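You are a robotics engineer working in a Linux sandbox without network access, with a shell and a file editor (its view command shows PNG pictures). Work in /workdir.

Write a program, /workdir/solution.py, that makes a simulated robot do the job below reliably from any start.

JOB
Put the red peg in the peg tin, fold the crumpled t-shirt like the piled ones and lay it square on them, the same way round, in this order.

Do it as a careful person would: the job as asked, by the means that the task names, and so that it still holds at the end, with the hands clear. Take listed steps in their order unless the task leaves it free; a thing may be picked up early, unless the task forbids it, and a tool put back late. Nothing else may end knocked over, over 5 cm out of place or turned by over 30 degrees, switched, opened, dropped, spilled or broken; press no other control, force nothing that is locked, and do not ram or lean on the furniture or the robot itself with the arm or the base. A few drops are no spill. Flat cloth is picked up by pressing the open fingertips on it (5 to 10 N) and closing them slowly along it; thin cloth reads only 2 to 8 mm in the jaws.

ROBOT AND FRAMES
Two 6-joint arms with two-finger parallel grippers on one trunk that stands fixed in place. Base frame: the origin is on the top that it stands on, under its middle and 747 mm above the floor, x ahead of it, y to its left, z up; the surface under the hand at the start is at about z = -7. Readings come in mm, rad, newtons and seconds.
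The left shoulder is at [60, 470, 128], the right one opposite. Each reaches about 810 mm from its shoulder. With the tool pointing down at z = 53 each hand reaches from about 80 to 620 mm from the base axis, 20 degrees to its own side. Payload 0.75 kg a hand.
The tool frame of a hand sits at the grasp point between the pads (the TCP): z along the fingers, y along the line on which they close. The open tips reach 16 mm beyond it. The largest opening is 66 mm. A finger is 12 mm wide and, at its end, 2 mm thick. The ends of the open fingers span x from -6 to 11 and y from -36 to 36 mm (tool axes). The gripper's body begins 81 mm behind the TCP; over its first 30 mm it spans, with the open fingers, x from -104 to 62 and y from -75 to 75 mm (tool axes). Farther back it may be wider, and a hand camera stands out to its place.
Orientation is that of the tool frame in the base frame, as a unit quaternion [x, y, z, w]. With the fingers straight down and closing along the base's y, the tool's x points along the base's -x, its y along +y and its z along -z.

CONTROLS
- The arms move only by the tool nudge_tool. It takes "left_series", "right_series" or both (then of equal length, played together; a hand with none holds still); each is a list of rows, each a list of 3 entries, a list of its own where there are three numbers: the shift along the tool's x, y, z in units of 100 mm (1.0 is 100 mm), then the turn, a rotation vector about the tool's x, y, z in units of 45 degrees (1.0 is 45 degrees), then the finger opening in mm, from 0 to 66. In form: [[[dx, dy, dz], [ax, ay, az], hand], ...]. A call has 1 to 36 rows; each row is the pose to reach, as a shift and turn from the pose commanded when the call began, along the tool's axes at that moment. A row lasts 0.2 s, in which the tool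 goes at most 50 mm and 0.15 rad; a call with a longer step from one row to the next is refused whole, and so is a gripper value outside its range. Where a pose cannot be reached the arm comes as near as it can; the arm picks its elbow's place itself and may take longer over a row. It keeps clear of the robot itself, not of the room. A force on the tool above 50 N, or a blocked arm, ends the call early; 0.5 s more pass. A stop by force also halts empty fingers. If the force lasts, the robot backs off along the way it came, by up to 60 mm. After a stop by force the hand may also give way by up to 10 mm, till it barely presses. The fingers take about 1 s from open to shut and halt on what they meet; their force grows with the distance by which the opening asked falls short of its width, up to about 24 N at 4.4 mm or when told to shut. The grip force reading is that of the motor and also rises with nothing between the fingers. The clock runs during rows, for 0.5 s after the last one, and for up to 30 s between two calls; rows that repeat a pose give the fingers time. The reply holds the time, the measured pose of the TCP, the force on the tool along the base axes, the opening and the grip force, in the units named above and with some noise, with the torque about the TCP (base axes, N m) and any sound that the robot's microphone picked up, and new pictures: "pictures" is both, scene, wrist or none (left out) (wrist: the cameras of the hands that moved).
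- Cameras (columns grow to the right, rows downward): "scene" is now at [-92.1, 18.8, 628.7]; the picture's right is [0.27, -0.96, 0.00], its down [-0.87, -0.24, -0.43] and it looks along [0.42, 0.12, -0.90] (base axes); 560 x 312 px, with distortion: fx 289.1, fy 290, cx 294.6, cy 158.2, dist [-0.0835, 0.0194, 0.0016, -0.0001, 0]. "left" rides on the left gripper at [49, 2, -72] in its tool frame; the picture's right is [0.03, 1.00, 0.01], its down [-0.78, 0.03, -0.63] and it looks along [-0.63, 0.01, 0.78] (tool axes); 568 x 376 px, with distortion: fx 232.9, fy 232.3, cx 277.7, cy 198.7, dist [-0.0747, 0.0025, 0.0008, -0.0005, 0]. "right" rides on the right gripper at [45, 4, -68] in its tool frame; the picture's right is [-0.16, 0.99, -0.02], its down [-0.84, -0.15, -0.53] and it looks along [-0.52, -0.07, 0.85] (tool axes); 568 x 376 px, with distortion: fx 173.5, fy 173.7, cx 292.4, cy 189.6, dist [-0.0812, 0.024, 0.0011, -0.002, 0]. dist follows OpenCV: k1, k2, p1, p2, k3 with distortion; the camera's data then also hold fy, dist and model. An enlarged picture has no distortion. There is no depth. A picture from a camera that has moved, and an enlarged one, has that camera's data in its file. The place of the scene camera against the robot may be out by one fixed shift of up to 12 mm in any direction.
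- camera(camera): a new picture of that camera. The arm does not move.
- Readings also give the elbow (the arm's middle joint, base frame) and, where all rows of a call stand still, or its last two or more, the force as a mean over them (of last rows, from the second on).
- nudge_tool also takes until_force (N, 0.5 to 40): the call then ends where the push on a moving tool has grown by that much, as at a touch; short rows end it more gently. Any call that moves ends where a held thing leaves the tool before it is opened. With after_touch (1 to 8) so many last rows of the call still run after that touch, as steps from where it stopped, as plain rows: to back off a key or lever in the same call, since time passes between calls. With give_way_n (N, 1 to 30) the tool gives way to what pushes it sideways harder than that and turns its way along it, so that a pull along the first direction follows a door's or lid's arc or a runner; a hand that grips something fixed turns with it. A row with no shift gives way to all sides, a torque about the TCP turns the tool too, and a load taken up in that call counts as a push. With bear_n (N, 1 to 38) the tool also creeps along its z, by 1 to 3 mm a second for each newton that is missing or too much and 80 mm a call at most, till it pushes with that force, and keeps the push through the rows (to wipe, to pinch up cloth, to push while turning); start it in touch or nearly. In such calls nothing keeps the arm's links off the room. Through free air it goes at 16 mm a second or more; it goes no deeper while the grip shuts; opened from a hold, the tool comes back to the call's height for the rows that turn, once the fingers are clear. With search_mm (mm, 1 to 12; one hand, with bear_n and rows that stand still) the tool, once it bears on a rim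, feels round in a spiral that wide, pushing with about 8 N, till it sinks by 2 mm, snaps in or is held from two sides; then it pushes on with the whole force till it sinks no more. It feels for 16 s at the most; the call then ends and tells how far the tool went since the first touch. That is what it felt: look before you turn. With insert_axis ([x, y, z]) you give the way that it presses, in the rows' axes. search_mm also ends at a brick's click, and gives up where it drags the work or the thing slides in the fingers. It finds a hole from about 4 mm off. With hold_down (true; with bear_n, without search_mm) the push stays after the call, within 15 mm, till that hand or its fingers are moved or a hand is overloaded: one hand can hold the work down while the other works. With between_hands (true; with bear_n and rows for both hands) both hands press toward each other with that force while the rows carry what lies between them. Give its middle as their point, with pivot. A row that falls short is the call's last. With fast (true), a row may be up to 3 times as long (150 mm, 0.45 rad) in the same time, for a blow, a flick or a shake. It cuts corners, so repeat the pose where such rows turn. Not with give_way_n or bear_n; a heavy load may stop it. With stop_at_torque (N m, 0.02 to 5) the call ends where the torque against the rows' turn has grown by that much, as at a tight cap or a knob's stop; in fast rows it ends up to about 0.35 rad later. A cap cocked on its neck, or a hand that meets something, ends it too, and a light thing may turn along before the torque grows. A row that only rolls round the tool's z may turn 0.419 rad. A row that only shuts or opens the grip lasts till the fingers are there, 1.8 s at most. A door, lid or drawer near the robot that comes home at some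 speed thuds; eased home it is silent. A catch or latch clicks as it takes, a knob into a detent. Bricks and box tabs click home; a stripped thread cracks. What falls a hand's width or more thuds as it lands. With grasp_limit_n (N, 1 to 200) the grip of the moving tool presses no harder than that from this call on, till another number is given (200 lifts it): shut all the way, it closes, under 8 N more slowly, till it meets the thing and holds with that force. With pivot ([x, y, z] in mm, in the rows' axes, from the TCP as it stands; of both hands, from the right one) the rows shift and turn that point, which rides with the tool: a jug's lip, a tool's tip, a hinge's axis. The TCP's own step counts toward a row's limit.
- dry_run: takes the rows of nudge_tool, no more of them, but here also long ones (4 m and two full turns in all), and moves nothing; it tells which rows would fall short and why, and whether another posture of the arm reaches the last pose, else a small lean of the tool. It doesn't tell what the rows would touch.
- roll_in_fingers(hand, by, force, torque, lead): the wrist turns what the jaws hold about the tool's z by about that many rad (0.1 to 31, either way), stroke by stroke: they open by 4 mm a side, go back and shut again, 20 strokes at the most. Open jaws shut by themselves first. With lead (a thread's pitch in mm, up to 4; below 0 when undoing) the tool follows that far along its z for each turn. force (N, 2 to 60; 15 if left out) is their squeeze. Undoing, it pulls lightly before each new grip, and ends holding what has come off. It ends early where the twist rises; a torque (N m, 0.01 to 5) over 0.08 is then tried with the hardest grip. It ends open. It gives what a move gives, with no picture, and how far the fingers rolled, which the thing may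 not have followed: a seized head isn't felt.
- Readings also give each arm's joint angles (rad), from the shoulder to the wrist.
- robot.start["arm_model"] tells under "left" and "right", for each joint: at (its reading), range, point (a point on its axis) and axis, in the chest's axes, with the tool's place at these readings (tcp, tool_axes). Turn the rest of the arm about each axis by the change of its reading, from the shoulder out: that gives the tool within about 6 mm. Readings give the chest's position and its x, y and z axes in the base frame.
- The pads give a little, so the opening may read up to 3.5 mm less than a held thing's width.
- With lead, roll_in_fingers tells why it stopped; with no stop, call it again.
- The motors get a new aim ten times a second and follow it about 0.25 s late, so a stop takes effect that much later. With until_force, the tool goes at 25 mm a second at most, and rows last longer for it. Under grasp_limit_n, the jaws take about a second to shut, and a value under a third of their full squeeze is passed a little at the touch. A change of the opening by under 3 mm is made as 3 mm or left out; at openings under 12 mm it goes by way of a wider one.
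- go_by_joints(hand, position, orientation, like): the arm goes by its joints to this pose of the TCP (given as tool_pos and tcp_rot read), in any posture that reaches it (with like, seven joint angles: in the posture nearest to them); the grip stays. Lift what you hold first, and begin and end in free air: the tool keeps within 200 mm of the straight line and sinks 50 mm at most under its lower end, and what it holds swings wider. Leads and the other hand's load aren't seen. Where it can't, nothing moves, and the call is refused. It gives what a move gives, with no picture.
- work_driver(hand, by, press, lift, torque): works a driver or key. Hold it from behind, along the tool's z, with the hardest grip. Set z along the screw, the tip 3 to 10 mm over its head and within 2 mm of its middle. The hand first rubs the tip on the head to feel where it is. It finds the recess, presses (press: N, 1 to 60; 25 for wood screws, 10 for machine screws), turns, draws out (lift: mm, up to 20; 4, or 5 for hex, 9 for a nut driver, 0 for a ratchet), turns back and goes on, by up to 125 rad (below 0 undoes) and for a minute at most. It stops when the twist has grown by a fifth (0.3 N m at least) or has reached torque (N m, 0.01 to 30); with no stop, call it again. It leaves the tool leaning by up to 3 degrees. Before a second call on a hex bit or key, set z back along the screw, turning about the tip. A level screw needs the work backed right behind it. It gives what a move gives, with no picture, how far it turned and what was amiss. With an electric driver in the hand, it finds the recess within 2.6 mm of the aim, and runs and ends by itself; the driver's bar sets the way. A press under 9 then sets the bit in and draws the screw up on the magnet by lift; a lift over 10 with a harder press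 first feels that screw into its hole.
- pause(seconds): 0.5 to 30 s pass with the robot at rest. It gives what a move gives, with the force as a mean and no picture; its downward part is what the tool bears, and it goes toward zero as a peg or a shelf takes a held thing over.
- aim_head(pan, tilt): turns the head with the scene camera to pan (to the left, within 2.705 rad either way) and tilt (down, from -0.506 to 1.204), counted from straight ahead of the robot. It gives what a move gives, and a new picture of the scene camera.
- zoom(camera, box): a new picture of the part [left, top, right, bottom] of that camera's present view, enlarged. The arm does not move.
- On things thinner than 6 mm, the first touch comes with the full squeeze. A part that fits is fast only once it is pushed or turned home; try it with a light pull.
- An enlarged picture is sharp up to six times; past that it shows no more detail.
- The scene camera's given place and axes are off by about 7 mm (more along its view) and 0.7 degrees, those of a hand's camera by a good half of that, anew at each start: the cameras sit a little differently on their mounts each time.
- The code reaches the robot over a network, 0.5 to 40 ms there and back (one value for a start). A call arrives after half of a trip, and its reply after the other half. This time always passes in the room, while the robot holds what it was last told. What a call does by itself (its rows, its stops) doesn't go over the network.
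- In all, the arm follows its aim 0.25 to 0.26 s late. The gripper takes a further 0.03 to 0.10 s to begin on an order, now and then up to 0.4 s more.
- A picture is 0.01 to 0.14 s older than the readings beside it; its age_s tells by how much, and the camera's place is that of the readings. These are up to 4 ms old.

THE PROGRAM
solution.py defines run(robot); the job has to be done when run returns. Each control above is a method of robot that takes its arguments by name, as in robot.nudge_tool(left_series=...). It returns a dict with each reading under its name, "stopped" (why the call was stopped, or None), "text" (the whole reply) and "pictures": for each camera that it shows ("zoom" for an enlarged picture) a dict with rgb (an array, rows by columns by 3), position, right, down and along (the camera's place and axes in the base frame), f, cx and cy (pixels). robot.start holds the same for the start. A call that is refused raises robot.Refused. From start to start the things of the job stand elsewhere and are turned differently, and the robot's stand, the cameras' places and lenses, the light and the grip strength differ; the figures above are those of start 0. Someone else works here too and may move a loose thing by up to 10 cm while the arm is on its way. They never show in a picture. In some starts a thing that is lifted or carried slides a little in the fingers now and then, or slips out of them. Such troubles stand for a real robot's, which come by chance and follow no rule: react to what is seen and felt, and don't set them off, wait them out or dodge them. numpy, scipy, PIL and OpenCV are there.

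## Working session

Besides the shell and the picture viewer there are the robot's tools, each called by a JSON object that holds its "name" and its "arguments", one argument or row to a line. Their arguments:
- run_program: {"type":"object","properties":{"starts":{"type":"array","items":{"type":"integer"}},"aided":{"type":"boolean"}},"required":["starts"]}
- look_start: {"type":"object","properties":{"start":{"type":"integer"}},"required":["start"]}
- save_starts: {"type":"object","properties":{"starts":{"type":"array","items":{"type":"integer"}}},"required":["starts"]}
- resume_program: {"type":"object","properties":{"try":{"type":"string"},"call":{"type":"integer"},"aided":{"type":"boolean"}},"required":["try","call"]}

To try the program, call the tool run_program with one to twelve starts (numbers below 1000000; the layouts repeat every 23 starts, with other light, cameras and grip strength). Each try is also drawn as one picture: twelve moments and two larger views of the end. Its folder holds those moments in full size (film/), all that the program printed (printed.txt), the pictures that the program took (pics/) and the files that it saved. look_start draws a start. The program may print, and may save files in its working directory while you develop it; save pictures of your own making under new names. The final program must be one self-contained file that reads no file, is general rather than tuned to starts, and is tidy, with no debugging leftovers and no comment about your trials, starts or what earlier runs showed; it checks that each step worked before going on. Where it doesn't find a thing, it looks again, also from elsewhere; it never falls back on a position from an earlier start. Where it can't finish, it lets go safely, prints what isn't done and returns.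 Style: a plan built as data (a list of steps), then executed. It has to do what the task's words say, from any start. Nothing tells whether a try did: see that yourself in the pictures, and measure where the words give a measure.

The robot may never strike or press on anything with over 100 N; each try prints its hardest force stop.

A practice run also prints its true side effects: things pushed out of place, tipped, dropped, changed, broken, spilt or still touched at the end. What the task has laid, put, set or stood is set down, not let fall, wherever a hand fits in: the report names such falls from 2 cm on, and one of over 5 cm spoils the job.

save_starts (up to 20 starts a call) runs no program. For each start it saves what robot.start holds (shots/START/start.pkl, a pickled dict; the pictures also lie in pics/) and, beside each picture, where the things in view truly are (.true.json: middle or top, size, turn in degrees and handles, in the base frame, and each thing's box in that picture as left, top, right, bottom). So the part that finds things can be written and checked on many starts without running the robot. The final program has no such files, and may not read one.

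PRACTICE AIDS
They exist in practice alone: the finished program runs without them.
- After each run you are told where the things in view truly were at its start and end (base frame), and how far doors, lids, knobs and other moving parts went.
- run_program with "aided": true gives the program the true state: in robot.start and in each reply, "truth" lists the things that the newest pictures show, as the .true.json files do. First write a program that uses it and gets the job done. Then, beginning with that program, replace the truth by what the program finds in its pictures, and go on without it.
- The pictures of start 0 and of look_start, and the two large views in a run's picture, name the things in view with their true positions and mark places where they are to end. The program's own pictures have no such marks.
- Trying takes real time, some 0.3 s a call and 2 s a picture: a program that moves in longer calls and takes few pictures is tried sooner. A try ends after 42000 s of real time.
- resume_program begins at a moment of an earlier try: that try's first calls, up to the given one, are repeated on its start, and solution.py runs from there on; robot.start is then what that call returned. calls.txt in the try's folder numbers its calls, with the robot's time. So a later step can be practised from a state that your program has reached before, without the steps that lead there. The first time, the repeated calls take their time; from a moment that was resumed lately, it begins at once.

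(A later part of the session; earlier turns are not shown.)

```bash
cd /workdir; cat src/00_head.py src/10_motion.py src/20_camera.py
```

```text
"""Put the red peg in its tin, fold the crumpled t-shirt and lay it on the pile."""

from collections import Counter, namedtuple
from contextlib import suppress

import cv2
import numpy as np
from scipy.optimize import least_squares
from scipy.spatial.transform import Rotation


# ---------------------------------------------------------------- geometry

HANDS = ("left", "right")
SIDE = {"left": 1.0, "right": -1.0}
UP = np.array([0.0, 0.0, 1.0])
FINGERS_DOWN = Rotation.from_quat([0, 1, 0, 0])
TIP = 16.0  # from the TCP to the fingertips
WIDE = 66.0  # largest opening
ROW_S = 0.2
SAG = 0.02  # mm that a hand hangs below its aim, for each mm from the shoulder
SPRING_LEVER = 540.0  # at this distance from the shoulder the arm gives 1 mm to a newton
# Balls (x, y, z, radius) that enclose a hand, from its fingertips in tool axes, and the trunk with its head.
HAND_BALLS = np.array([(0, 62, -112, 22), (0, -62, -112, 22), (-72, 0, -125, 36), (62, 0, -95, 30),
                       (0, 0, -60, 22), (0, 0, -150, 45), (0, 0, -216, 48)], float)
TRUNK_BALLS = np.array([(-0.146 * z, 0, z, 28 if z < 600 else 70) for z in range(30, 631, 30)])


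class Trouble(Exception):
    """A step did not work."""


class Miss(Trouble):
    """A step did not get under way, and has left things as they were."""


def vec(*values):
    return np.array(values, float)


def unit(v):
    v = np.asarray(v, float)
    return v / max(np.linalg.norm(v), 1e-9)


def at(xy, z):
    return vec(xy[0], xy[1], z)


def heading(v):
    return np.degrees(np.arctan2(v[1], v[0]))


def direction(degrees):
    return vec(np.cos(np.radians(degrees)), np.sin(np.radians(degrees)))


def wrap(degrees, period=360.0):
    return (degrees + period / 2) % period - period / 2


def turn(yaw):
    return Rotation.from_euler("z", yaw, degrees=True)


def pointing(yaw, lean=0.0, toward=None):
    """Fingers down, closing across the heading `yaw`, with the tips leaned to the heading `toward`."""
    d = direction(yaw if toward is None else toward)
    tilt = Rotation.from_rotvec(np.radians(lean) * vec(d[1], -d[0], 0))
    return tilt * turn(yaw) * FINGERS_DOWN


def hand_balls(tip, rot):
    """Centre and radius of each ball round a hand in this pose."""
    return zip(tip + rot.apply(HAND_BALLS[:, :3]), HAND_BALLS[:, 3])


def trunk_gap(tip, rot):
    """The room between the trunk and a hand in this pose."""
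    return min((np.linalg.norm(TRUNK_BALLS[:, :3] - centre, axis=1) - TRUNK_BALLS[:, 3]).min() - radius
               for centre, radius in hand_balls(tip, rot))


# ---------------------------------------------------------------- arms

Way = namedtuple("Way", "tip rot opening", defaults=(None, None, None))
Posture = namedtuple("Posture", "stretch roll bend spin")


class Arms:
    """Moves the fingertips through poses given in the base frame."""

    def __init__(self, robot):
        self.robot = robot
        self.reading = robot.start
        self.shoulder, self.links, self.aim = {}, {}, {}
        self.offset = {hand: np.zeros(3) for hand in HANDS}
        for hand in HANDS:
            model = robot.start["arm_model"][hand]
            chain = np.array([model["point"][i] for i in (1, 3, 5)] + [model["tcp"]])
            self.shoulder[hand] = chain[0] + robot.start["chest position"]
            self.links[hand] = np.linalg.norm(np.diff(chain, axis=0), axis=1)
            self.aim[hand] = Way(self.tip(hand), self.rot(hand), min(self.opening(hand), WIDE))

    def rot(self, hand):
        return Rotation.from_quat(self.reading[hand + "_tcp_rot"])

    def tip(self, hand):
        return self.reading[hand + "_tool_pos"] + TIP * self.rot(hand).apply(UP) + self.offset[hand]

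    def correct(self, hand, shift):
        """Take note that the fingertips lie this far from where they are read."""
        self.offset[hand] = self.offset[hand] + shift
        self.aim[hand] = self.aim[hand]._replace(tip=self.aim[hand].tip + shift)

    def opening(self, hand):
        return self.reading[hand + "_opening"]

    def bearing(self, hand, point):
        """Heading from the shoulder to a point."""
        return heading(np.asarray(point[:2]) - self.shoulder[hand][:2])

    def posture(self, hand, tip, rot):
        """Stretch of the arm (1 is straight) and its wrist angles in a pose, elbow up."""
        upper, fore, palm = self.links[hand]
        _, across, along = rot.as_matrix().T
        wrist = tip - (palm + TIP) * along - self.shoulder[hand]
        span = np.linalg.norm(wrist)
        out = unit(at(wrist, 0))
        hinge = np.cross(UP, out)
        rise = np.arcsin(wrist[2] / span) + np.arccos(
            np.clip((upper**2 + span**2 - fore**2) / (2 * upper * span), -1, 1))
        forearm = unit(wrist - upper * (np.cos(rise) * out + np.sin(rise) * UP))
        axis = unit(np.cross(forearm, along))
        return Posture(span / (upper + fore),
                       np.arctan2(np.cross(hinge, axis) @ forearm, hinge @ axis),
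                       np.arccos(np.clip(forearm @ along, -1, 1)),
                       np.arctan2(np.cross(axis, across) @ along, axis @ across))

    def reaches(self, hand, tip, rot):
        p = self.posture(hand, self.upheld(hand, Way(tip)).tip, rot)
        return p.stretch < 0.98 and abs(p.roll) < 1.8 and 0.3 < p.bend < 2.05 and abs(p.spin) < 2.8

    def leaning(self, hand, tip, yaw=None, least=0.0):
        """The pose with the smallest lean away from the shoulder that reaches `tip`."""
        tip = np.asarray(tip, float)
        toward = self.bearing(hand, tip)
        for lean in np.arange(least, 100, 2.0):
            rot = pointing(toward if yaw is None else yaw, lean, toward)
            if self.reaches(hand, tip, rot):
                return Way(tip, rot)
        raise Trouble(f"the {hand} hand cannot reach {np.round(tip)}")

    def upheld(self, hand, way):
        """The aim that ends up at `way`, given that the arm sags."""
        if way.tip is None:
            return way
        return way._replace(tip=way.tip + SAG * np.linalg.norm((way.tip - self.shoulder[hand])[:2]) * UP)

    def move(self, ways, speed=220.0, **options):
        """Go through waypoints ({hand: Way or list of Ways}); unset fields stay as they are."""
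        ways = {h: w if isinstance(w, list) else [w] for h, w in ways.items()}
        now = {h: self.aim[h] for h in ways}
        rows = []
        for leg in zip(*ways.values()):
            goal = {h: Way(*(old if new is None else new for old, new in zip(now[h], w)))
                    for h, w in zip(ways, leg)}
            shift = {h: goal[h].tip - now[h].tip for h in ways}
            twist = {h: (goal[h].rot * now[h].rot.inv()).as_rotvec() for h in ways}
            count = max(1, *(int(np.ceil(max(np.linalg.norm(shift[h]) / (speed * ROW_S),
                                             np.linalg.norm(twist[h]) / 0.145))) for h in ways))
            rows += [{h: Way(now[h].tip + part * shift[h],
                             Rotation.from_rotvec(part * twist[h]) * now[h].rot, goal[h].opening)
                      for h in ways} for part in np.arange(1, count + 1) / count]
            now = rows[-1]
        for first in range(0, len(rows), 36):
            if not self.play(rows[first:first + 36], **options):
                return False
        return True

    def play(self, rows, **options):
        """One call of nudge_tool; True if it ran to its end."""
        series = {}
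        for hand in rows[0]:
            back = self.aim[hand].rot.inv()
            series[hand + "_series"] = [
                [((back.apply(w.tip - self.aim[hand].tip - TIP * w.rot.apply(UP)) + TIP * UP) / 100).tolist(),
                 ((back * w.rot).as_rotvec() / (np.pi / 4)).tolist(), float(w.opening)]
                for w in (row[hand] for row in rows)]
        self.reading = self.robot.nudge_tool(**series, **options)
        text = self.reading["text"]
        whole = not self.reading["stopped"] and "out of reach" not in text
        for hand, last in rows[-1].items():
            if whole:
                self.aim[hand] = last
            elif "on the row's line" in text:
                start = self.aim[hand].tip
                line = unit(last.tip - start)
                self.aim[hand] = last._replace(tip=start + line * ((self.tip(hand) - start) @ line))
            else:
                self.aim[hand] = Way(self.tip(hand), self.rot(hand), last.opening)
        return whole

    def grip(self, hands, opening):
        self.move({h: Way(opening=opening) for h in hands})

    def lag(self, hand):
        """How far the fingertips rest from where they were sent."""
        return self.tip(hand) - self.aim[hand].tip

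    def press(self, rows, force, **options):
        """Play rows while the hands creep toward pressing with this force, and note where that leaves their aims."""
        self.play(rows, bear_n=force, **options)
        for hand in rows[0]:
            lever = np.linalg.norm((self.tip(hand) - self.shoulder[hand])[:2])
            sunk = self.reading[hand + "_contact_force"][2] * (lever / SPRING_LEVER) ** 2
            self.aim[hand] = self.aim[hand]._replace(tip=at(self.aim[hand].tip, self.tip(hand)[2] - sunk))

    def bear(self, hand, rows=7, force=5.0):
        """Creep down until the hand presses with this force."""
        self.press([{hand: self.aim[hand]}] * rows, force, insert_axis=self.aim[hand].rot.inv().apply(-UP).tolist())

    def wipe(self, slides, rows=8, force=5.0):
        """Slide the fingertips ({hand: shift}) while they press."""
        self.press([{h: self.aim[h]._replace(tip=self.aim[h].tip + part * slide) for h, slide in slides.items()}
                    for part in np.arange(1, rows + 1) / rows], force)

# ---------------------------------------------------------------- cameras

class Picture:
    """A picture with its camera; `error` shifts (mm) and turns (rad) the camera in its own axes."""

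    def __init__(self, data, error=np.zeros(6)):
        self.data, self.rgb = data, data["rgb"]
        axes = np.array([data["right"], data["down"], data["along"]], float).T
        self.position = data["position"] + axes @ error[:3]
        self.axes = axes @ Rotation.from_rotvec(error[3:6]).as_matrix()
        self.focal = vec(data["f"], data.get("fy", data["f"]))
        self.centre = vec(data["cx"], data["cy"])
        self.radial = data.get("dist", (0, 0))[:2]

    def bulge(self, flat):
        r2 = np.minimum((flat**2).sum(-1, keepdims=True), 5.0)
        return 1 + self.radial[0] * r2 + self.radial[1] * r2**2

    def project(self, points):
        local = (points - self.position) @ self.axes
        flat = local[..., :2] / np.maximum(local[..., 2:], 1.0)
        return self.centre + self.focal * flat * self.bulge(flat)

    def ray(self, pixels):
        flat = seen = (pixels - self.centre) / self.focal
        for _ in range(8):
            flat = seen / self.bulge(flat)
        return flat @ self.axes[:, :2].T + self.axes[:, 2]

    def on_level(self, pixels, z):
        """Where (x, y) the rays of these pixels meet the level `z`."""
        ray = self.ray(pixels)
        return self.position[:2] + ray[..., :2] * (z - self.position[2]) / np.minimum(ray[..., 2:], -1e-3)


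def find_fingertips(picture, tip, rot):
    """The pixel where the dark wedge of the shut fingers ends, and how well it fits (0 to 1)."""
    _, across, along = rot.as_matrix().T

    def wedge(length, margin=0):
        half = 1.5 + 0.48 * length
        outline = tip + np.array([1.5 * across, half * across - length * along,
                                  -half * across - length * along, -1.5 * across])
        pixels = picture.project(outline) - picture.project(tip) + 100
        mask = cv2.fillPoly(np.zeros((201, 201), np.uint8), [np.round(pixels * 16).astype(np.int32)], 1, shift=4)
        return cv2.dilate(mask, disc(margin)) > 0

    red = channels(picture)[0]
    dark, light = np.percentile(red, (4, 70))
    finger = np.clip(2 * (light - red) / max(light - dark, 0.1) - 0.5, 0, 1)
    inner, ring = wedge(28), wedge(22, 12) & ~wedge(60)
    _, fit, _, pixel = cv2.minMaxLoc(cv2.filter2D(finger, -1, inner / inner.sum() - ring / ring.sum()))
    return vec(*pixel), fit


def channels(picture):
    """Logarithms of red, green and blue, whose differences do not change with the light."""
    return cv2.split(np.log(cv2.GaussianBlur(picture.rgb.astype(np.float32), (0, 0), 0.8) + 8))


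def disc(radius):
    return cv2.getStructuringElement(cv2.MORPH_ELLIPSE, (2 * radius + 1,) * 2)


def patches(mask):
    """Outer outlines (column, row) of the patches of a mask, largest first."""
    found = cv2.findContours(mask.astype(np.uint8), cv2.RETR_EXTERNAL, cv2.CHAIN_APPROX_NONE)[0]
    return [c[:, 0] for c in sorted(found, key=cv2.contourArea, reverse=True)]


def filled(shape, outlines):
    return cv2.fillPoly(np.zeros(shape, np.uint8), outlines, 1)


def area(outline):
    return cv2.contourArea(outline.astype(np.float32))


def middle_of(outline):
    moments = cv2.moments(outline.astype(np.float32))
    return vec(moments["m10"], moments["m01"]) / moments["m00"]


def depth_in(outline, point):
    """How far a point lies inside an outline; below 0 outside."""
    return cv2.pointPolygonTest(outline.astype(np.float32), (float(point[0]), float(point[1])), True)


class Box(namedtuple("Box", "centre yaw length width", defaults=(0.0, 0.0))):
    """A rectangle on the table; its own axes run along `yaw` and to the left of it."""

    @classmethod
    def around(cls, outline):
        centre, (a, b), angle = cv2.minAreaRect(outline.astype(np.float32))
        return cls(vec(*centre), wrap(angle if a >= b else angle + 90, 180), max(a, b), min(a, b))

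    @property
    def axes(self):
        return np.array([direction(self.yaw), direction(self.yaw + 90)])

    @property
    def outline(self):
        return self.centre + vec((1, 1), (-1, 1), (-1, -1), (1, -1)) * (self.length / 2, self.width / 2) @ self.axes

    def point(self, along, across):
        return self.centre + vec(along, across) @ self.axes

    def local(self, points):
        return (points - self.centre) @ self.axes.T

    def beyond(self, points):
        """How far points lie outside the rectangle's sides; below 0 inside."""
        return (np.abs(self.local(points)) - (self.length / 2, self.width / 2)).max(-1)
```

```bash
cd /workdir; cat src/30_things.py src/40_job.py
```

```text
# ---------------------------------------------------------------- things on the table

GRID = 1.5  # mm to a cell of the view from above
PEG_SIZE = (70.0, 20.0)
TRUNK_FOOT, ARM_FEET = 66.0, 325.0  # the robot's own feet end and begin this far from its middle
TIN_HEIGHT, PILE_HEIGHT, BASKET_HEIGHT, PEG_HEIGHT = 34.0, 41.0, 74.0, 16.0


class View:
    """A region ((x, y) low and high) of the table as one picture shows it."""

    def __init__(self, picture, region, table):
        self.picture, self.table, self.low = picture, table, vec(*region[0])
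        self.xy = np.dstack(np.meshgrid(*(np.arange(a, b, GRID) for a, b in zip(*region)), indexing="ij"))
        self.red, self.green, self.blue = channels(picture)
        rows, columns = self.red.shape
        seen = picture.on_level(np.dstack(np.meshgrid(np.arange(columns), np.arange(rows))), table)
        self.within = ((seen > region[0]) & (seen < region[1])).all(-1)

    def above(self, image, height):
        """An image of the picture's size, seen from above as if it all lay at this height."""
        points = np.dstack([self.xy, np.full(self.xy.shape[:2], self.table + height)])
        return cv2.remap(image.astype(np.float32), self.picture.project(points).astype(np.float32),
                         None, cv2.INTER_LINEAR)

    def footprints(self, mask, *heights):
        """Outlines (x, y) of the masked things, whose sides are upright between these heights."""
        cells = np.all([self.above(mask, height) > 0.5 for height in heights], axis=0)
        return [self.low + GRID * patch[:, ::-1] for patch in patches(cells)]

    def closed(self, mask, gap):
        """The mask with its gaps of up to about so many mm filled."""
        radius = int(np.ceil(gap * self.picture.focal[0] / 1440))
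        return cv2.morphologyEx(mask.astype(np.uint8), cv2.MORPH_CLOSE, disc(radius))

    def standing_out(self, tint, by):
        """Convex patches that have this much more of a tint than the table."""
        mask = self.closed(self.within & (tint > np.median(tint[self.within]) + by), 9)
        return filled(mask.shape, [cv2.convexHull(patch) for patch in patches(mask)])

    def patch_like(self, tint, size, *heights):
        """Outline of the most tinted patch of about this length and width, or None."""
        def misfit(outline):
            return np.linalg.norm(vec(*Box.around(outline)[2:]) - size)

        found = [outline for by in (1.2, 0.9, 0.7, 0.55, 0.42, 0.3, 0.22, 0.15)
                 for outline in self.footprints(self.standing_out(tint, by), *heights)[:3]]
        found = [outline for outline in found if misfit(outline) < 0.22 * size[0]]
        return min((o for o in found if depth_in(o, found[0].mean(0)) > 0), key=misfit, default=None)

    def cloth(self):
        """Pixels of the green shirts, with their prints."""
        over_red, over_both = self.green - self.red, 2 * self.green - self.red - self.blue
        mask = self.within & (over_red > 0.2) & (over_both > 0.25)
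        if mask.any():
            mask = ((over_red > max(0.5 * np.median(over_red[mask]) - 0.09, 0.06))
                    & (over_both > 0.6 * np.median(over_both[mask]) - 0.14) & (self.green > self.blue - 0.12))
        return filled(mask.shape, patches(cv2.morphologyEx(mask.astype(np.uint8), cv2.MORPH_OPEN, disc(1))))


def find_peg(view, tin):
    """The peg-sized bar outside the tin that is redder and more sharply drawn than the table, or None."""
    red, green, blue = (view.above(c - np.median(c[view.within]), 0.6 * PEG_HEIGHT)
                        for c in (view.red, view.green, view.blue))
    warm = (red - green > -0.25) & (2 * green - red - blue < 0.25) & (red > -1.2)
    warm = cv2.erode(cv2.morphologyEx(warm.astype(np.float32), cv2.MORPH_CLOSE, disc(4)), disc(3))
    warm *= (np.linalg.norm(view.xy, axis=-1) > TRUNK_FOOT) & (np.abs(view.xy[..., 1]) < ARM_FEET)
    warm *= (tin.beyond(view.xy) > 3) & (view.above(view.cloth(), 8) < 0.5)

    def relief(image, cells):
        return image - cv2.GaussianBlur(image * warm, (0, 0), cells) / (cv2.GaussianBlur(warm, (0, 0), cells) + 1e-3)

    redness = np.maximum(relief(red - green, 20) + 0.3 * np.minimum(relief(red, 20), 0), 0)
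    marks = warm * np.minimum(redness + 1.6 * np.maximum(np.abs(relief(green, 3)) - 0.03, 0), 0.4)
    cells = np.dstack(np.mgrid[-36:37, -36:37]) * GRID
    best, peg = 0.15, None
    for yaw in range(0, 180, 5):
        beyond = Box(0, yaw, *PEG_SIZE).beyond(cells)
        inner, ring = np.clip(0.5 - beyond / 4, 0, 1), (beyond > 3) & (beyond < 13)
        fits = cv2.filter2D(marks, -1, inner / inner.sum() - 1.3 * ring / ring.sum(), borderType=cv2.BORDER_CONSTANT)
        _, fit, _, (column, row) = cv2.minMaxLoc(fits)
        if fit > best:
            best, peg = fit, Box(view.xy[row, column], yaw, *PEG_SIZE)
    find_peg.best = best  # DEV
    return peg


def find_tin(view):
    outline = view.patch_like(1.6 * view.green - view.blue, (141, 76), 0, TIN_HEIGHT + 1)
    return None if outline is None else Box.around(outline)


def red_area_in(view, tin):
    """How much red (square mm) shows in the mouth of the tin."""
    red = (view.red - view.green > 0.25) & (view.red + 0.5 * view.blue - 1.5 * view.green > 0.15)
    return ((view.above(red, TIN_HEIGHT) > 0.5) & (tin.beyond(view.xy) < -8)).sum() * GRID**2


def free_place_in(view, tin):
    """A place in the tin, away from the blue pegs that lie there already."""
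    taken = tin.local(view.xy[(tin.beyond(view.xy) < 0) & (view.above(view.blue - view.red, PEG_HEIGHT) > 0.1)])
    return tin.point(*(-np.clip(taken.mean(0), (-14, -10), (14, 10)))) if len(taken) else tin.centre


def find_basket(view):
    outlines = view.footprints(view.standing_out(view.blue - view.cloth(), 0.45), BASKET_HEIGHT)
    return outlines[0] if outlines else None


def find_pile(view):
    for outline in view.footprints(view.cloth(), 8, PILE_HEIGHT - 6):
        box = Box.around(outline)
        if 190 < box.length < 290 and 150 < box.width < 240 and area(outline) > 0.85 * box.length * box.width:
            return box
    return None


def loose_cloth(view, pile, *heights):
    """Outlines of the cloth that is not the pile."""
    mask = view.cloth()
    grown = pile._replace(length=pile.length + 22, width=pile.width + 18).outline
    corners = view.picture.project(np.array([at(xy, view.table + z) for xy in grown for z in (5, PILE_HEIGHT)]))
    cv2.fillPoly(mask, [cv2.convexHull(corners.astype(np.int32))], 0)
    return [outline for outline in view.footprints(view.closed(mask, 16), *heights) if area(outline) > 500]


def find_print(view, outline, height):
    """The middle of the pale print on the chest within this outline, or None."""
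    cells = np.round((outline - view.low) / GRID).astype(np.int32)[:, ::-1]
    inside = cv2.erode(filled(view.xy.shape[:2], [cells]), disc(10)) > 0
    if not inside.any():
        return None
    tint, light = view.above(view.red - view.blue, height), view.above(view.red, height)
    pale = inside & (tint > np.median(tint[inside]) + 0.12) & (light > np.median(light[inside]) + 0.2)
    pale = cv2.morphologyEx(pale.astype(np.uint8), cv2.MORPH_OPEN, disc(1))
    groups = [(pale & filled(pale.shape, [patch])) > 0 for patch in patches(cv2.dilate(pale, disc(10)))]
    ink = view.xy[max(groups, key=np.sum, default=pale > 0)]
    return ink.mean(0) if len(ink) * GRID**2 > 2000 else None


def extent(points, start, end, share=50):
    """How far points (place, reach) reach between two places, as a percentile over that stretch."""
    slices = [points[(points[:, 0] >= a) & (points[:, 0] < a + 5), 1] for a in np.arange(start, end, 5)]
    reaches = [s.max() for s in slices if s.size]
    if not reaches:
        raise Trouble("an edge of the shirt is not where it should be")
    return np.percentile(reaches, share)


class Shape:
    """Cloth in the axes of a frame: u from the collar toward the hem, v to the left."""

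    def __init__(self, outlines, frame):
        self.points = frame.local(np.vstack(outlines))

    def side(self, hand, start, end, share=50):
        """How far the cloth reaches to one side between two values of u."""
        return extent(self.points * (1, SIDE[hand]), start, end, share)

    def end(self, way, start, end, share=50):
        """The u of the far (way 1) or near (way -1) end between two values of v."""
        return way * extent(self.points[:, ::-1] * (1, way), min(start, end), max(start, end), share)

    def corner(self, hand):
        """The u of a far corner and how far it lies to its side, from the edges that meet there."""
        end, out = self.points[np.argmax(self.points @ direction(SIDE[hand] * 40))] * (1, SIDE[hand])
        for _ in range(2):
            end = self.end(1, SIDE[hand] * (out - 45), SIDE[hand] * (out - 12))
            out = self.side(hand, end - 45, end - 12)
        return end, out


Tip = namedtuple("Tip", "point outward")


def tips_of(outline, reach=45.0):
    """The corners that stick out of an outline."""
    way = np.r_[0, np.cumsum(np.linalg.norm(np.diff(outline, axis=0), axis=1))]
    line = np.column_stack([np.interp(np.arange(0, way[-1], 2.0), way, c) for c in outline.T])
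    span = int(reach / 2)
    before, after = np.roll(line, span, axis=0) - line, np.roll(line, -span, axis=0) - line
    angle = np.abs(wrap(heading(before.T) - heading(after.T)))
    tips = []
    for i in np.argsort(angle):
        inward = unit(before[i] + after[i])
        if (angle[i] < 130 and depth_in(outline, line[i] + 10 * inward) > 0
                and all(np.linalg.norm(line[i] - tip.point) > 0.8 * reach for tip in tips)):
            tips.append(Tip(line[i], -inward))
    return tips


# ---------------------------------------------------------------- looking and handling

HEAD = (0.0, 1.19)  # pan and tilt that show the whole table
OTHER_HEADS = ((0.5, 1.1), (-0.5, 1.1), (0.0, 0.9))
TABLE = ((-140, -380), (590, 380))
PEG_REGION = ((20, -380), (520, 240))
BASKET_REGION = ((150, 150), (590, 650))
SIGHTINGS = {"left": ((500, 170), (380, 60), (230, -15), (210, 190)),
             "right": ((500, -200), (360, -60), (230, 15), (150, -230))}
FREE_LANE = ((510, 90), (260, 80))  # where a load is drawn onto the table when it has to be set down
BARE_SPOTS = ((450, 150), (500, 200), (400, 50), (320, -20), (370, 230))


class Job:
    """What the robot knows of the room, and the moves that the steps share."""

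    def __init__(self, robot):
        self.robot, self.arms = robot, Arms(robot)
        self.camera_error = np.zeros(6)
        self.head = self.overview = None
        self.table = -5.0
        self.tin = self.pile = self.basket = self.shirt = None
        self.next_tip = None  # near where to lift the shirt if it has to be spread anew
        self.lifts = 0  # how often the shirt has been lifted by a tip
        self.crease = None  # where along the crease each hand holds
        self.on_pile = False

    def turn_head(self, head):
        if head != self.head:
            self.head = head
            self.overview = self.robot.aim_head(pan=head[0], tilt=head[1])["pictures"]["scene"]

    def picture_of(self, points):
        """An enlarged picture that takes in these points."""
        pixels = Picture(self.overview, self.camera_error).project(np.array(points, float))
        low, high, whole = pixels.min(0), pixels.max(0), vec(*self.overview["rgb"].shape[1::-1])
        size = whole * np.clip(((high - low) / whole).max(), 1 / 6, 0.99)
        corner = np.clip((low + high - size) / 2, 0, whole - size - 0.01)
        zoom = self.robot.zoom(camera="scene", box=np.r_[corner, corner + size].tolist())
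        return Picture(zoom["pictures"]["zoom"], self.camera_error)

    def view(self, region, head=HEAD):
        self.turn_head(head)
        xs, ys = zip(*region)
        return View(self.picture_of([(x, y, self.table + 10) for x in xs for y in ys]), region, self.table)

    def seek(self, name, find, region, last_seen=None):
        """Find a thing in a region; failing that, look again with the hands away and the head turned."""
        thing = find(self.view(region))
        for head in (HEAD,) + OTHER_HEADS:
            if thing is None:
                self.park()
                thing = find(self.view(TABLE, head))
        if thing is None and last_seen is None:
            raise Trouble(f"cannot see {name}")
        return thing or last_seen

    def obstacles(self):
        """Outline and height of each thing that stands on the table."""
        things = (self.tin.outline, TIN_HEIGHT), (self.pile.outline, PILE_HEIGHT), (self.basket, BASKET_HEIGHT)
        return [thing for thing in things if thing[0] is not None]

    def is_free(self, xy):
        """Whether open fingers can come down on the table here."""
        return all(depth_in(outline, xy) < -26 for outline, _ in self.obstacles())

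    def has_room(self, tip, rot):
        """Whether the body of a hand in this pose keeps off the things on the table."""
        return all(np.hypot(min(depth_in(outline, centre), 0), max(centre[2] - self.table - height, 0)) > radius + 9
                   for outline, height in self.obstacles() for centre, radius in hand_balls(tip, rot))

    def above(self, xy, height):
        return at(xy, self.table + height)

    def park(self, hands=HANDS):
        """Raise the hands and take them to the sides, out of the view."""
        arms = self.arms
        arms.move({h: [arms.leaning(h, at(arms.aim[h].tip, max(arms.aim[h].tip[2], 150))),
                       arms.leaning(h, (300, SIDE[h] * 440, 190))] for h in hands})

    def hover(self, ways, height, clearance=60.0):
        """Bring the fingertips down to `height` over the given poses, making up for the arms' lag."""
        arms = self.arms
        if not arms.move({h: [w._replace(tip=w.tip + (height + clearance) * UP), Way(w.tip + (height + 10) * UP)]
                          for h, w in ways.items()}):
            raise Miss("a hand did not get to its place")
        arms.move({h: Way(w.tip + height * UP - arms.lag(h), arms.aim[h].rot * arms.rot(h).inv() * arms.aim[h].rot)
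                   for h, w in ways.items()})

    def lower(self, hand, height):
        """Sink gently to this height over the table, or until something is met; gives the height reached."""
        arms = self.arms
        for _ in range(2):
            left = arms.tip(hand)[2] - self.table - height
            if left > 1.5:
                arms.move({hand: Way(arms.aim[hand].tip - left * UP)}, speed=25, until_force=6)
        return arms.tip(hand)[2] - self.table

    def pinch(self, ways, outlines=None, thickness=(1, 1), steps=np.zeros((2, 2)), force=7, stages=8):
        """Press the open fingertips on the cloth, shut them and lift a little; gives where each hand took hold.

        More force and more stages of shutting take up more layers. A hand whose bite is thinner than its
        `thickness` lets go and tries again, one of its `steps` further on.
        """
        arms, todo, places = self.arms, ways, {}
        self.hover(ways, 8)
        if outlines:
            self.check_unmoved(outlines)
        for tries_left in (3, 2, 1, 0):
            for hand, way in todo.items():
                arms.bear(hand, rows=force + 2, force=force)
                places[hand] = way.tip[:2]
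            closing = {h: [Way(opening=o) for o in np.linspace(w.opening, 0, stages + 1)[1:]] for h, w in todo.items()}
            if not arms.move(closing):
                arms.grip(todo, 0)
            arms.move({h: Way(arms.aim[h].tip + 28 * UP) for h in todo}, speed=60)
            log('   bite', tries_left, {h: arms.opening(h) for h in todo})  # DEV
            todo = {h: todo[h]._replace(tip=todo[h].tip + at(step, 0))
                    for h, least, step in zip(HANDS, thickness, steps) if h in todo and arms.opening(h) < least}
            if not todo or not tries_left:
                break
            for hand in todo:
                arms.bear(hand)
            arms.move({h: Way(opening=w.opening) for h, w in todo.items()})
            self.hover(todo, 8, 20)
            force += 1
        if not all(map(self.holds, ways)):
            raise Miss("the fingers did not take up the cloth")
        self.next_tip = None
        return places

    def check_unmoved(self, outlines):
        """Check that the shirt shows nowhere but within the outlines that it had."""
        for outline in loose_cloth(self.view(around(outlines[0].mean(0), 330)), self.pile, 6)[:1]:
            if np.percentile([max(depth_in(old, point) for old in outlines) for point in outline[::8]], 12) < -14:
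                raise Miss("the shirt has moved")

    def holds(self, hand):
        return self.arms.aim[hand].opening == 0 and self.arms.opening(hand) > 0.6

    def check_hold(self, hands):
        for hand in hands:
            if not self.holds(hand):
                raise Trouble(f"the {hand} hand has no hold")

    def guide(self, ways, as_measured=False, **options):
        """Go through waypoints, making up for the arms' usual sag, or for the one that they have now."""
        arms = self.arms
        return arms.move({h: [way._replace(tip=way.tip - arms.lag(h)[2] * UP) if as_measured else arms.upheld(h, way)
                              for way in ways[h]] for h in ways}, **options)

    def carry(self, ways, **options):
        """Move with something in the hands and check that it is still there."""
        arrived = self.guide(ways, **options)
        self.check_hold(ways)
        if not arrived:
            raise Trouble("a move was cut short")

    def lay_down(self, hand):
        """Draw what hangs from a hand onto the free part of the table, so that it lies stretched out."""
        arms, (start, end) = self.arms, FREE_LANE
        high = arms.aim[hand].tip[:2] + 40 * unit(start - arms.aim[hand].tip[:2])
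        self.guide({hand: [arms.leaning(hand, self.above(xy, z)) for xy, z in ((high, 440), (start, 420), (end, 70))]})

    def let_go(self):
        """Set down whatever the hands hold, and take them away."""
        arms = self.arms
        raised = [h for h in HANDS if self.holds(h) and arms.tip(h)[2] > self.table + 45]
        for hand in sorted(HANDS, key=lambda h: (h in raised, h == "left")):
            if hand in raised[:1]:
                with suppress(Trouble):
                    self.lay_down(hand)
            if self.holds(hand) and hand not in raised[1:]:
                self.lower(hand, 6)
            arms.grip([hand], min(arms.opening(hand) + 20, WIDE))
            with suppress(Trouble):
                self.park([hand])


def around(xy, reach):
    return xy - reach, xy + reach


# ---------------------------------------------------------------- steps: getting ready

def calibrate(job):
    """Sight the shut fingertips to learn how far camera and arms are out."""
    arms, sights = job.arms, []
    job.turn_head(HEAD)
    arms.grip(HANDS, 0)
    job.park()
    for hand, spots in SIGHTINGS.items():
        for i, spot in enumerate(spots):
            sight = at(spot, 120) - job.overview["position"]
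            slant = np.degrees(np.arccos(-unit(sight)[2]))
            rot = pointing(heading(sight) - SIDE[hand] * 20 * (i % 2), max(54 - slant, 0), heading(sight) + 180)
            arms.move({hand: Way(at(spot, 120), rot)})
            tip = arms.tip(hand)
            picture = job.picture_of([tip + (x, y, 0) for x in (-55, 55) for y in (-55, 55)])
            pixel, fit = find_fingertips(picture, tip, arms.rot(hand))
            if fit > 0.5:
                sights.append((HANDS.index(hand), tip, picture.data, pixel))
        job.park([hand])

    def misses(x):
        return np.array([Picture(data, x[:6]).on_level(pixel, tip[2]) - tip[:2] - x[6:].reshape(2, 2)[k]
                         for k, tip, data, pixel in sights]).reshape(-1, 2)

    usual = vec(9, 9, 11, 0.012, 0.012, 0.012, 4, 2, 4, 2)
    error = least_squares(lambda x: np.r_[misses(x).ravel() / 2, x / usual], 0 * usual, x_scale=usual, loss="soft_l1").x
    if (np.linalg.norm(misses(error), axis=1) < 6).sum() < 5:
        raise Trouble("the fingertips were not seen clearly")
    job.camera_error = error[:6]
    for hand, shift in zip(HANDS, error[6:].reshape(2, 2)):
        arms.correct(hand, at(shift, 0))


def locate_pile(job):
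    """Find the pile; its axes run toward the collars, which lie ahead."""
    pile = job.seek("the pile", find_pile, TABLE, job.pile)
    job.pile = find_pile(job.view(around(pile.centre, 165))) or pile


def survey(job):
    """Find the things that stand on the table."""
    job.tin = job.seek("the peg tin", find_tin, PEG_REGION, job.tin)
    locate_pile(job)
    job.basket = find_basket(job.view(BASKET_REGION))


def feel_table(job):
    """Touch the table on a bare spot to learn its height."""
    arms, view = job.arms, job.view(TABLE)
    things = view.footprints(view.cloth(), 0) + [box.outline for box in (job.tin, find_peg(view, job.tin)) if box]
    things += [job.basket] if job.basket is not None else []
    spot = min(BARE_SPOTS, key=lambda xy: max((depth_in(thing, xy) for thing in things), default=0))
    job.hover({"left": Way(job.above(spot, 0), pointing(arms.bearing("left", spot)), 0)}, 20, 110)
    arms.bear("left", rows=16)
    if abs(arms.tip("left")[2] - job.table) > 17:
        raise Trouble("the table was not felt where it should be")
    job.table = arms.tip("left")[2]
    job.park(["left"])


# ---------------------------------------------------------------- steps: the peg

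def peg_holds(job, peg, place):
    """A hand and its orientations to take the peg, to carry it and to lay it lengthwise in the tin."""
    tilts = sorted(((lean, cant) for lean in range(0, 41, 5) for cant in range(-20, 21, 5)),
                   key=lambda tilt: tilt[0] + 3 * abs(tilt[1]))
    for lean, cant in tilts:
        for hand in ("right", "left"):
            def rots(xy, axis):
                yaws = sorted((axis, axis + 180), key=lambda yaw: abs(wrap(yaw - job.arms.bearing(hand, xy) / 2)))
                poses = [turn(yaw) * Rotation.from_euler("x", cant, degrees=True) * pointing(0, lean) for yaw in yaws]
                return [rot for rot in poses if all(job.arms.reaches(hand, job.above(xy, z), rot) for z in (0, 150))]

            take, lay = rots(peg.centre, peg.yaw), rots(place, job.tin.yaw)
            if take and lay:
                return hand, take[0], job.arms.leaning(hand, job.above(place, 150)).rot, lay[0]
    raise Trouble("the red peg is out of reach")


def stow_peg(job):
    """Set the red peg down in the tin."""
    arms = job.arms
    if peg_is_stowed(job):
        return
    peg = job.seek("the red peg", lambda view: find_peg(view, job.tin), PEG_REGION)
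    log("peg", peg, find_peg.best)  # DEV
    hand, take, bring, lay = peg_holds(job, peg, job.tin.centre)
    arms.move({hand: Way(job.above(peg.centre, 150), take, 46)})
    again = find_peg(job.view(around(peg.centre, 150)), job.tin)
    log("peg", again, find_peg.best)  # DEV
    if again and np.linalg.norm(again.centre - peg.centre) > 20:
        raise Trouble("the red peg has moved")
    job.hover({hand: Way(job.above(peg.centre, 0))}, 24, 20)
    if job.lower(hand, 3) > PEG_HEIGHT - 4:
        raise Trouble("the fingers came down on something")
    arms.grip([hand], 0)
    job.check_hold([hand])
    grasp_height = arms.tip(hand)[2] - job.table
    job.carry({hand: [Way(job.above(peg.centre, 110)), Way(job.above(job.tin.centre, 150), bring), Way(rot=lay)]})

    view = job.view(around(job.tin.centre, 170))
    job.tin = find_tin(view) or job.tin
    place = job.above(free_place_in(view, job.tin), grasp_height)
    job.hover({hand: Way(place)}, TIN_HEIGHT + 8, 30)
    job.lower(hand, grasp_height + 5)
    arms.grip([hand], arms.opening(hand) + 10)
    arms.move({hand: Way(arms.aim[hand].tip + 80 * UP)})
    job.park([hand])
    if not peg_is_stowed(job):
        raise Trouble("the red peg is not in the tin")


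def peg_is_stowed(job):
    job.tin = job.seek("the peg tin", find_tin, PEG_REGION)
    return red_area_in(job.view(around(job.tin.centre, 110)), job.tin) > 130
```

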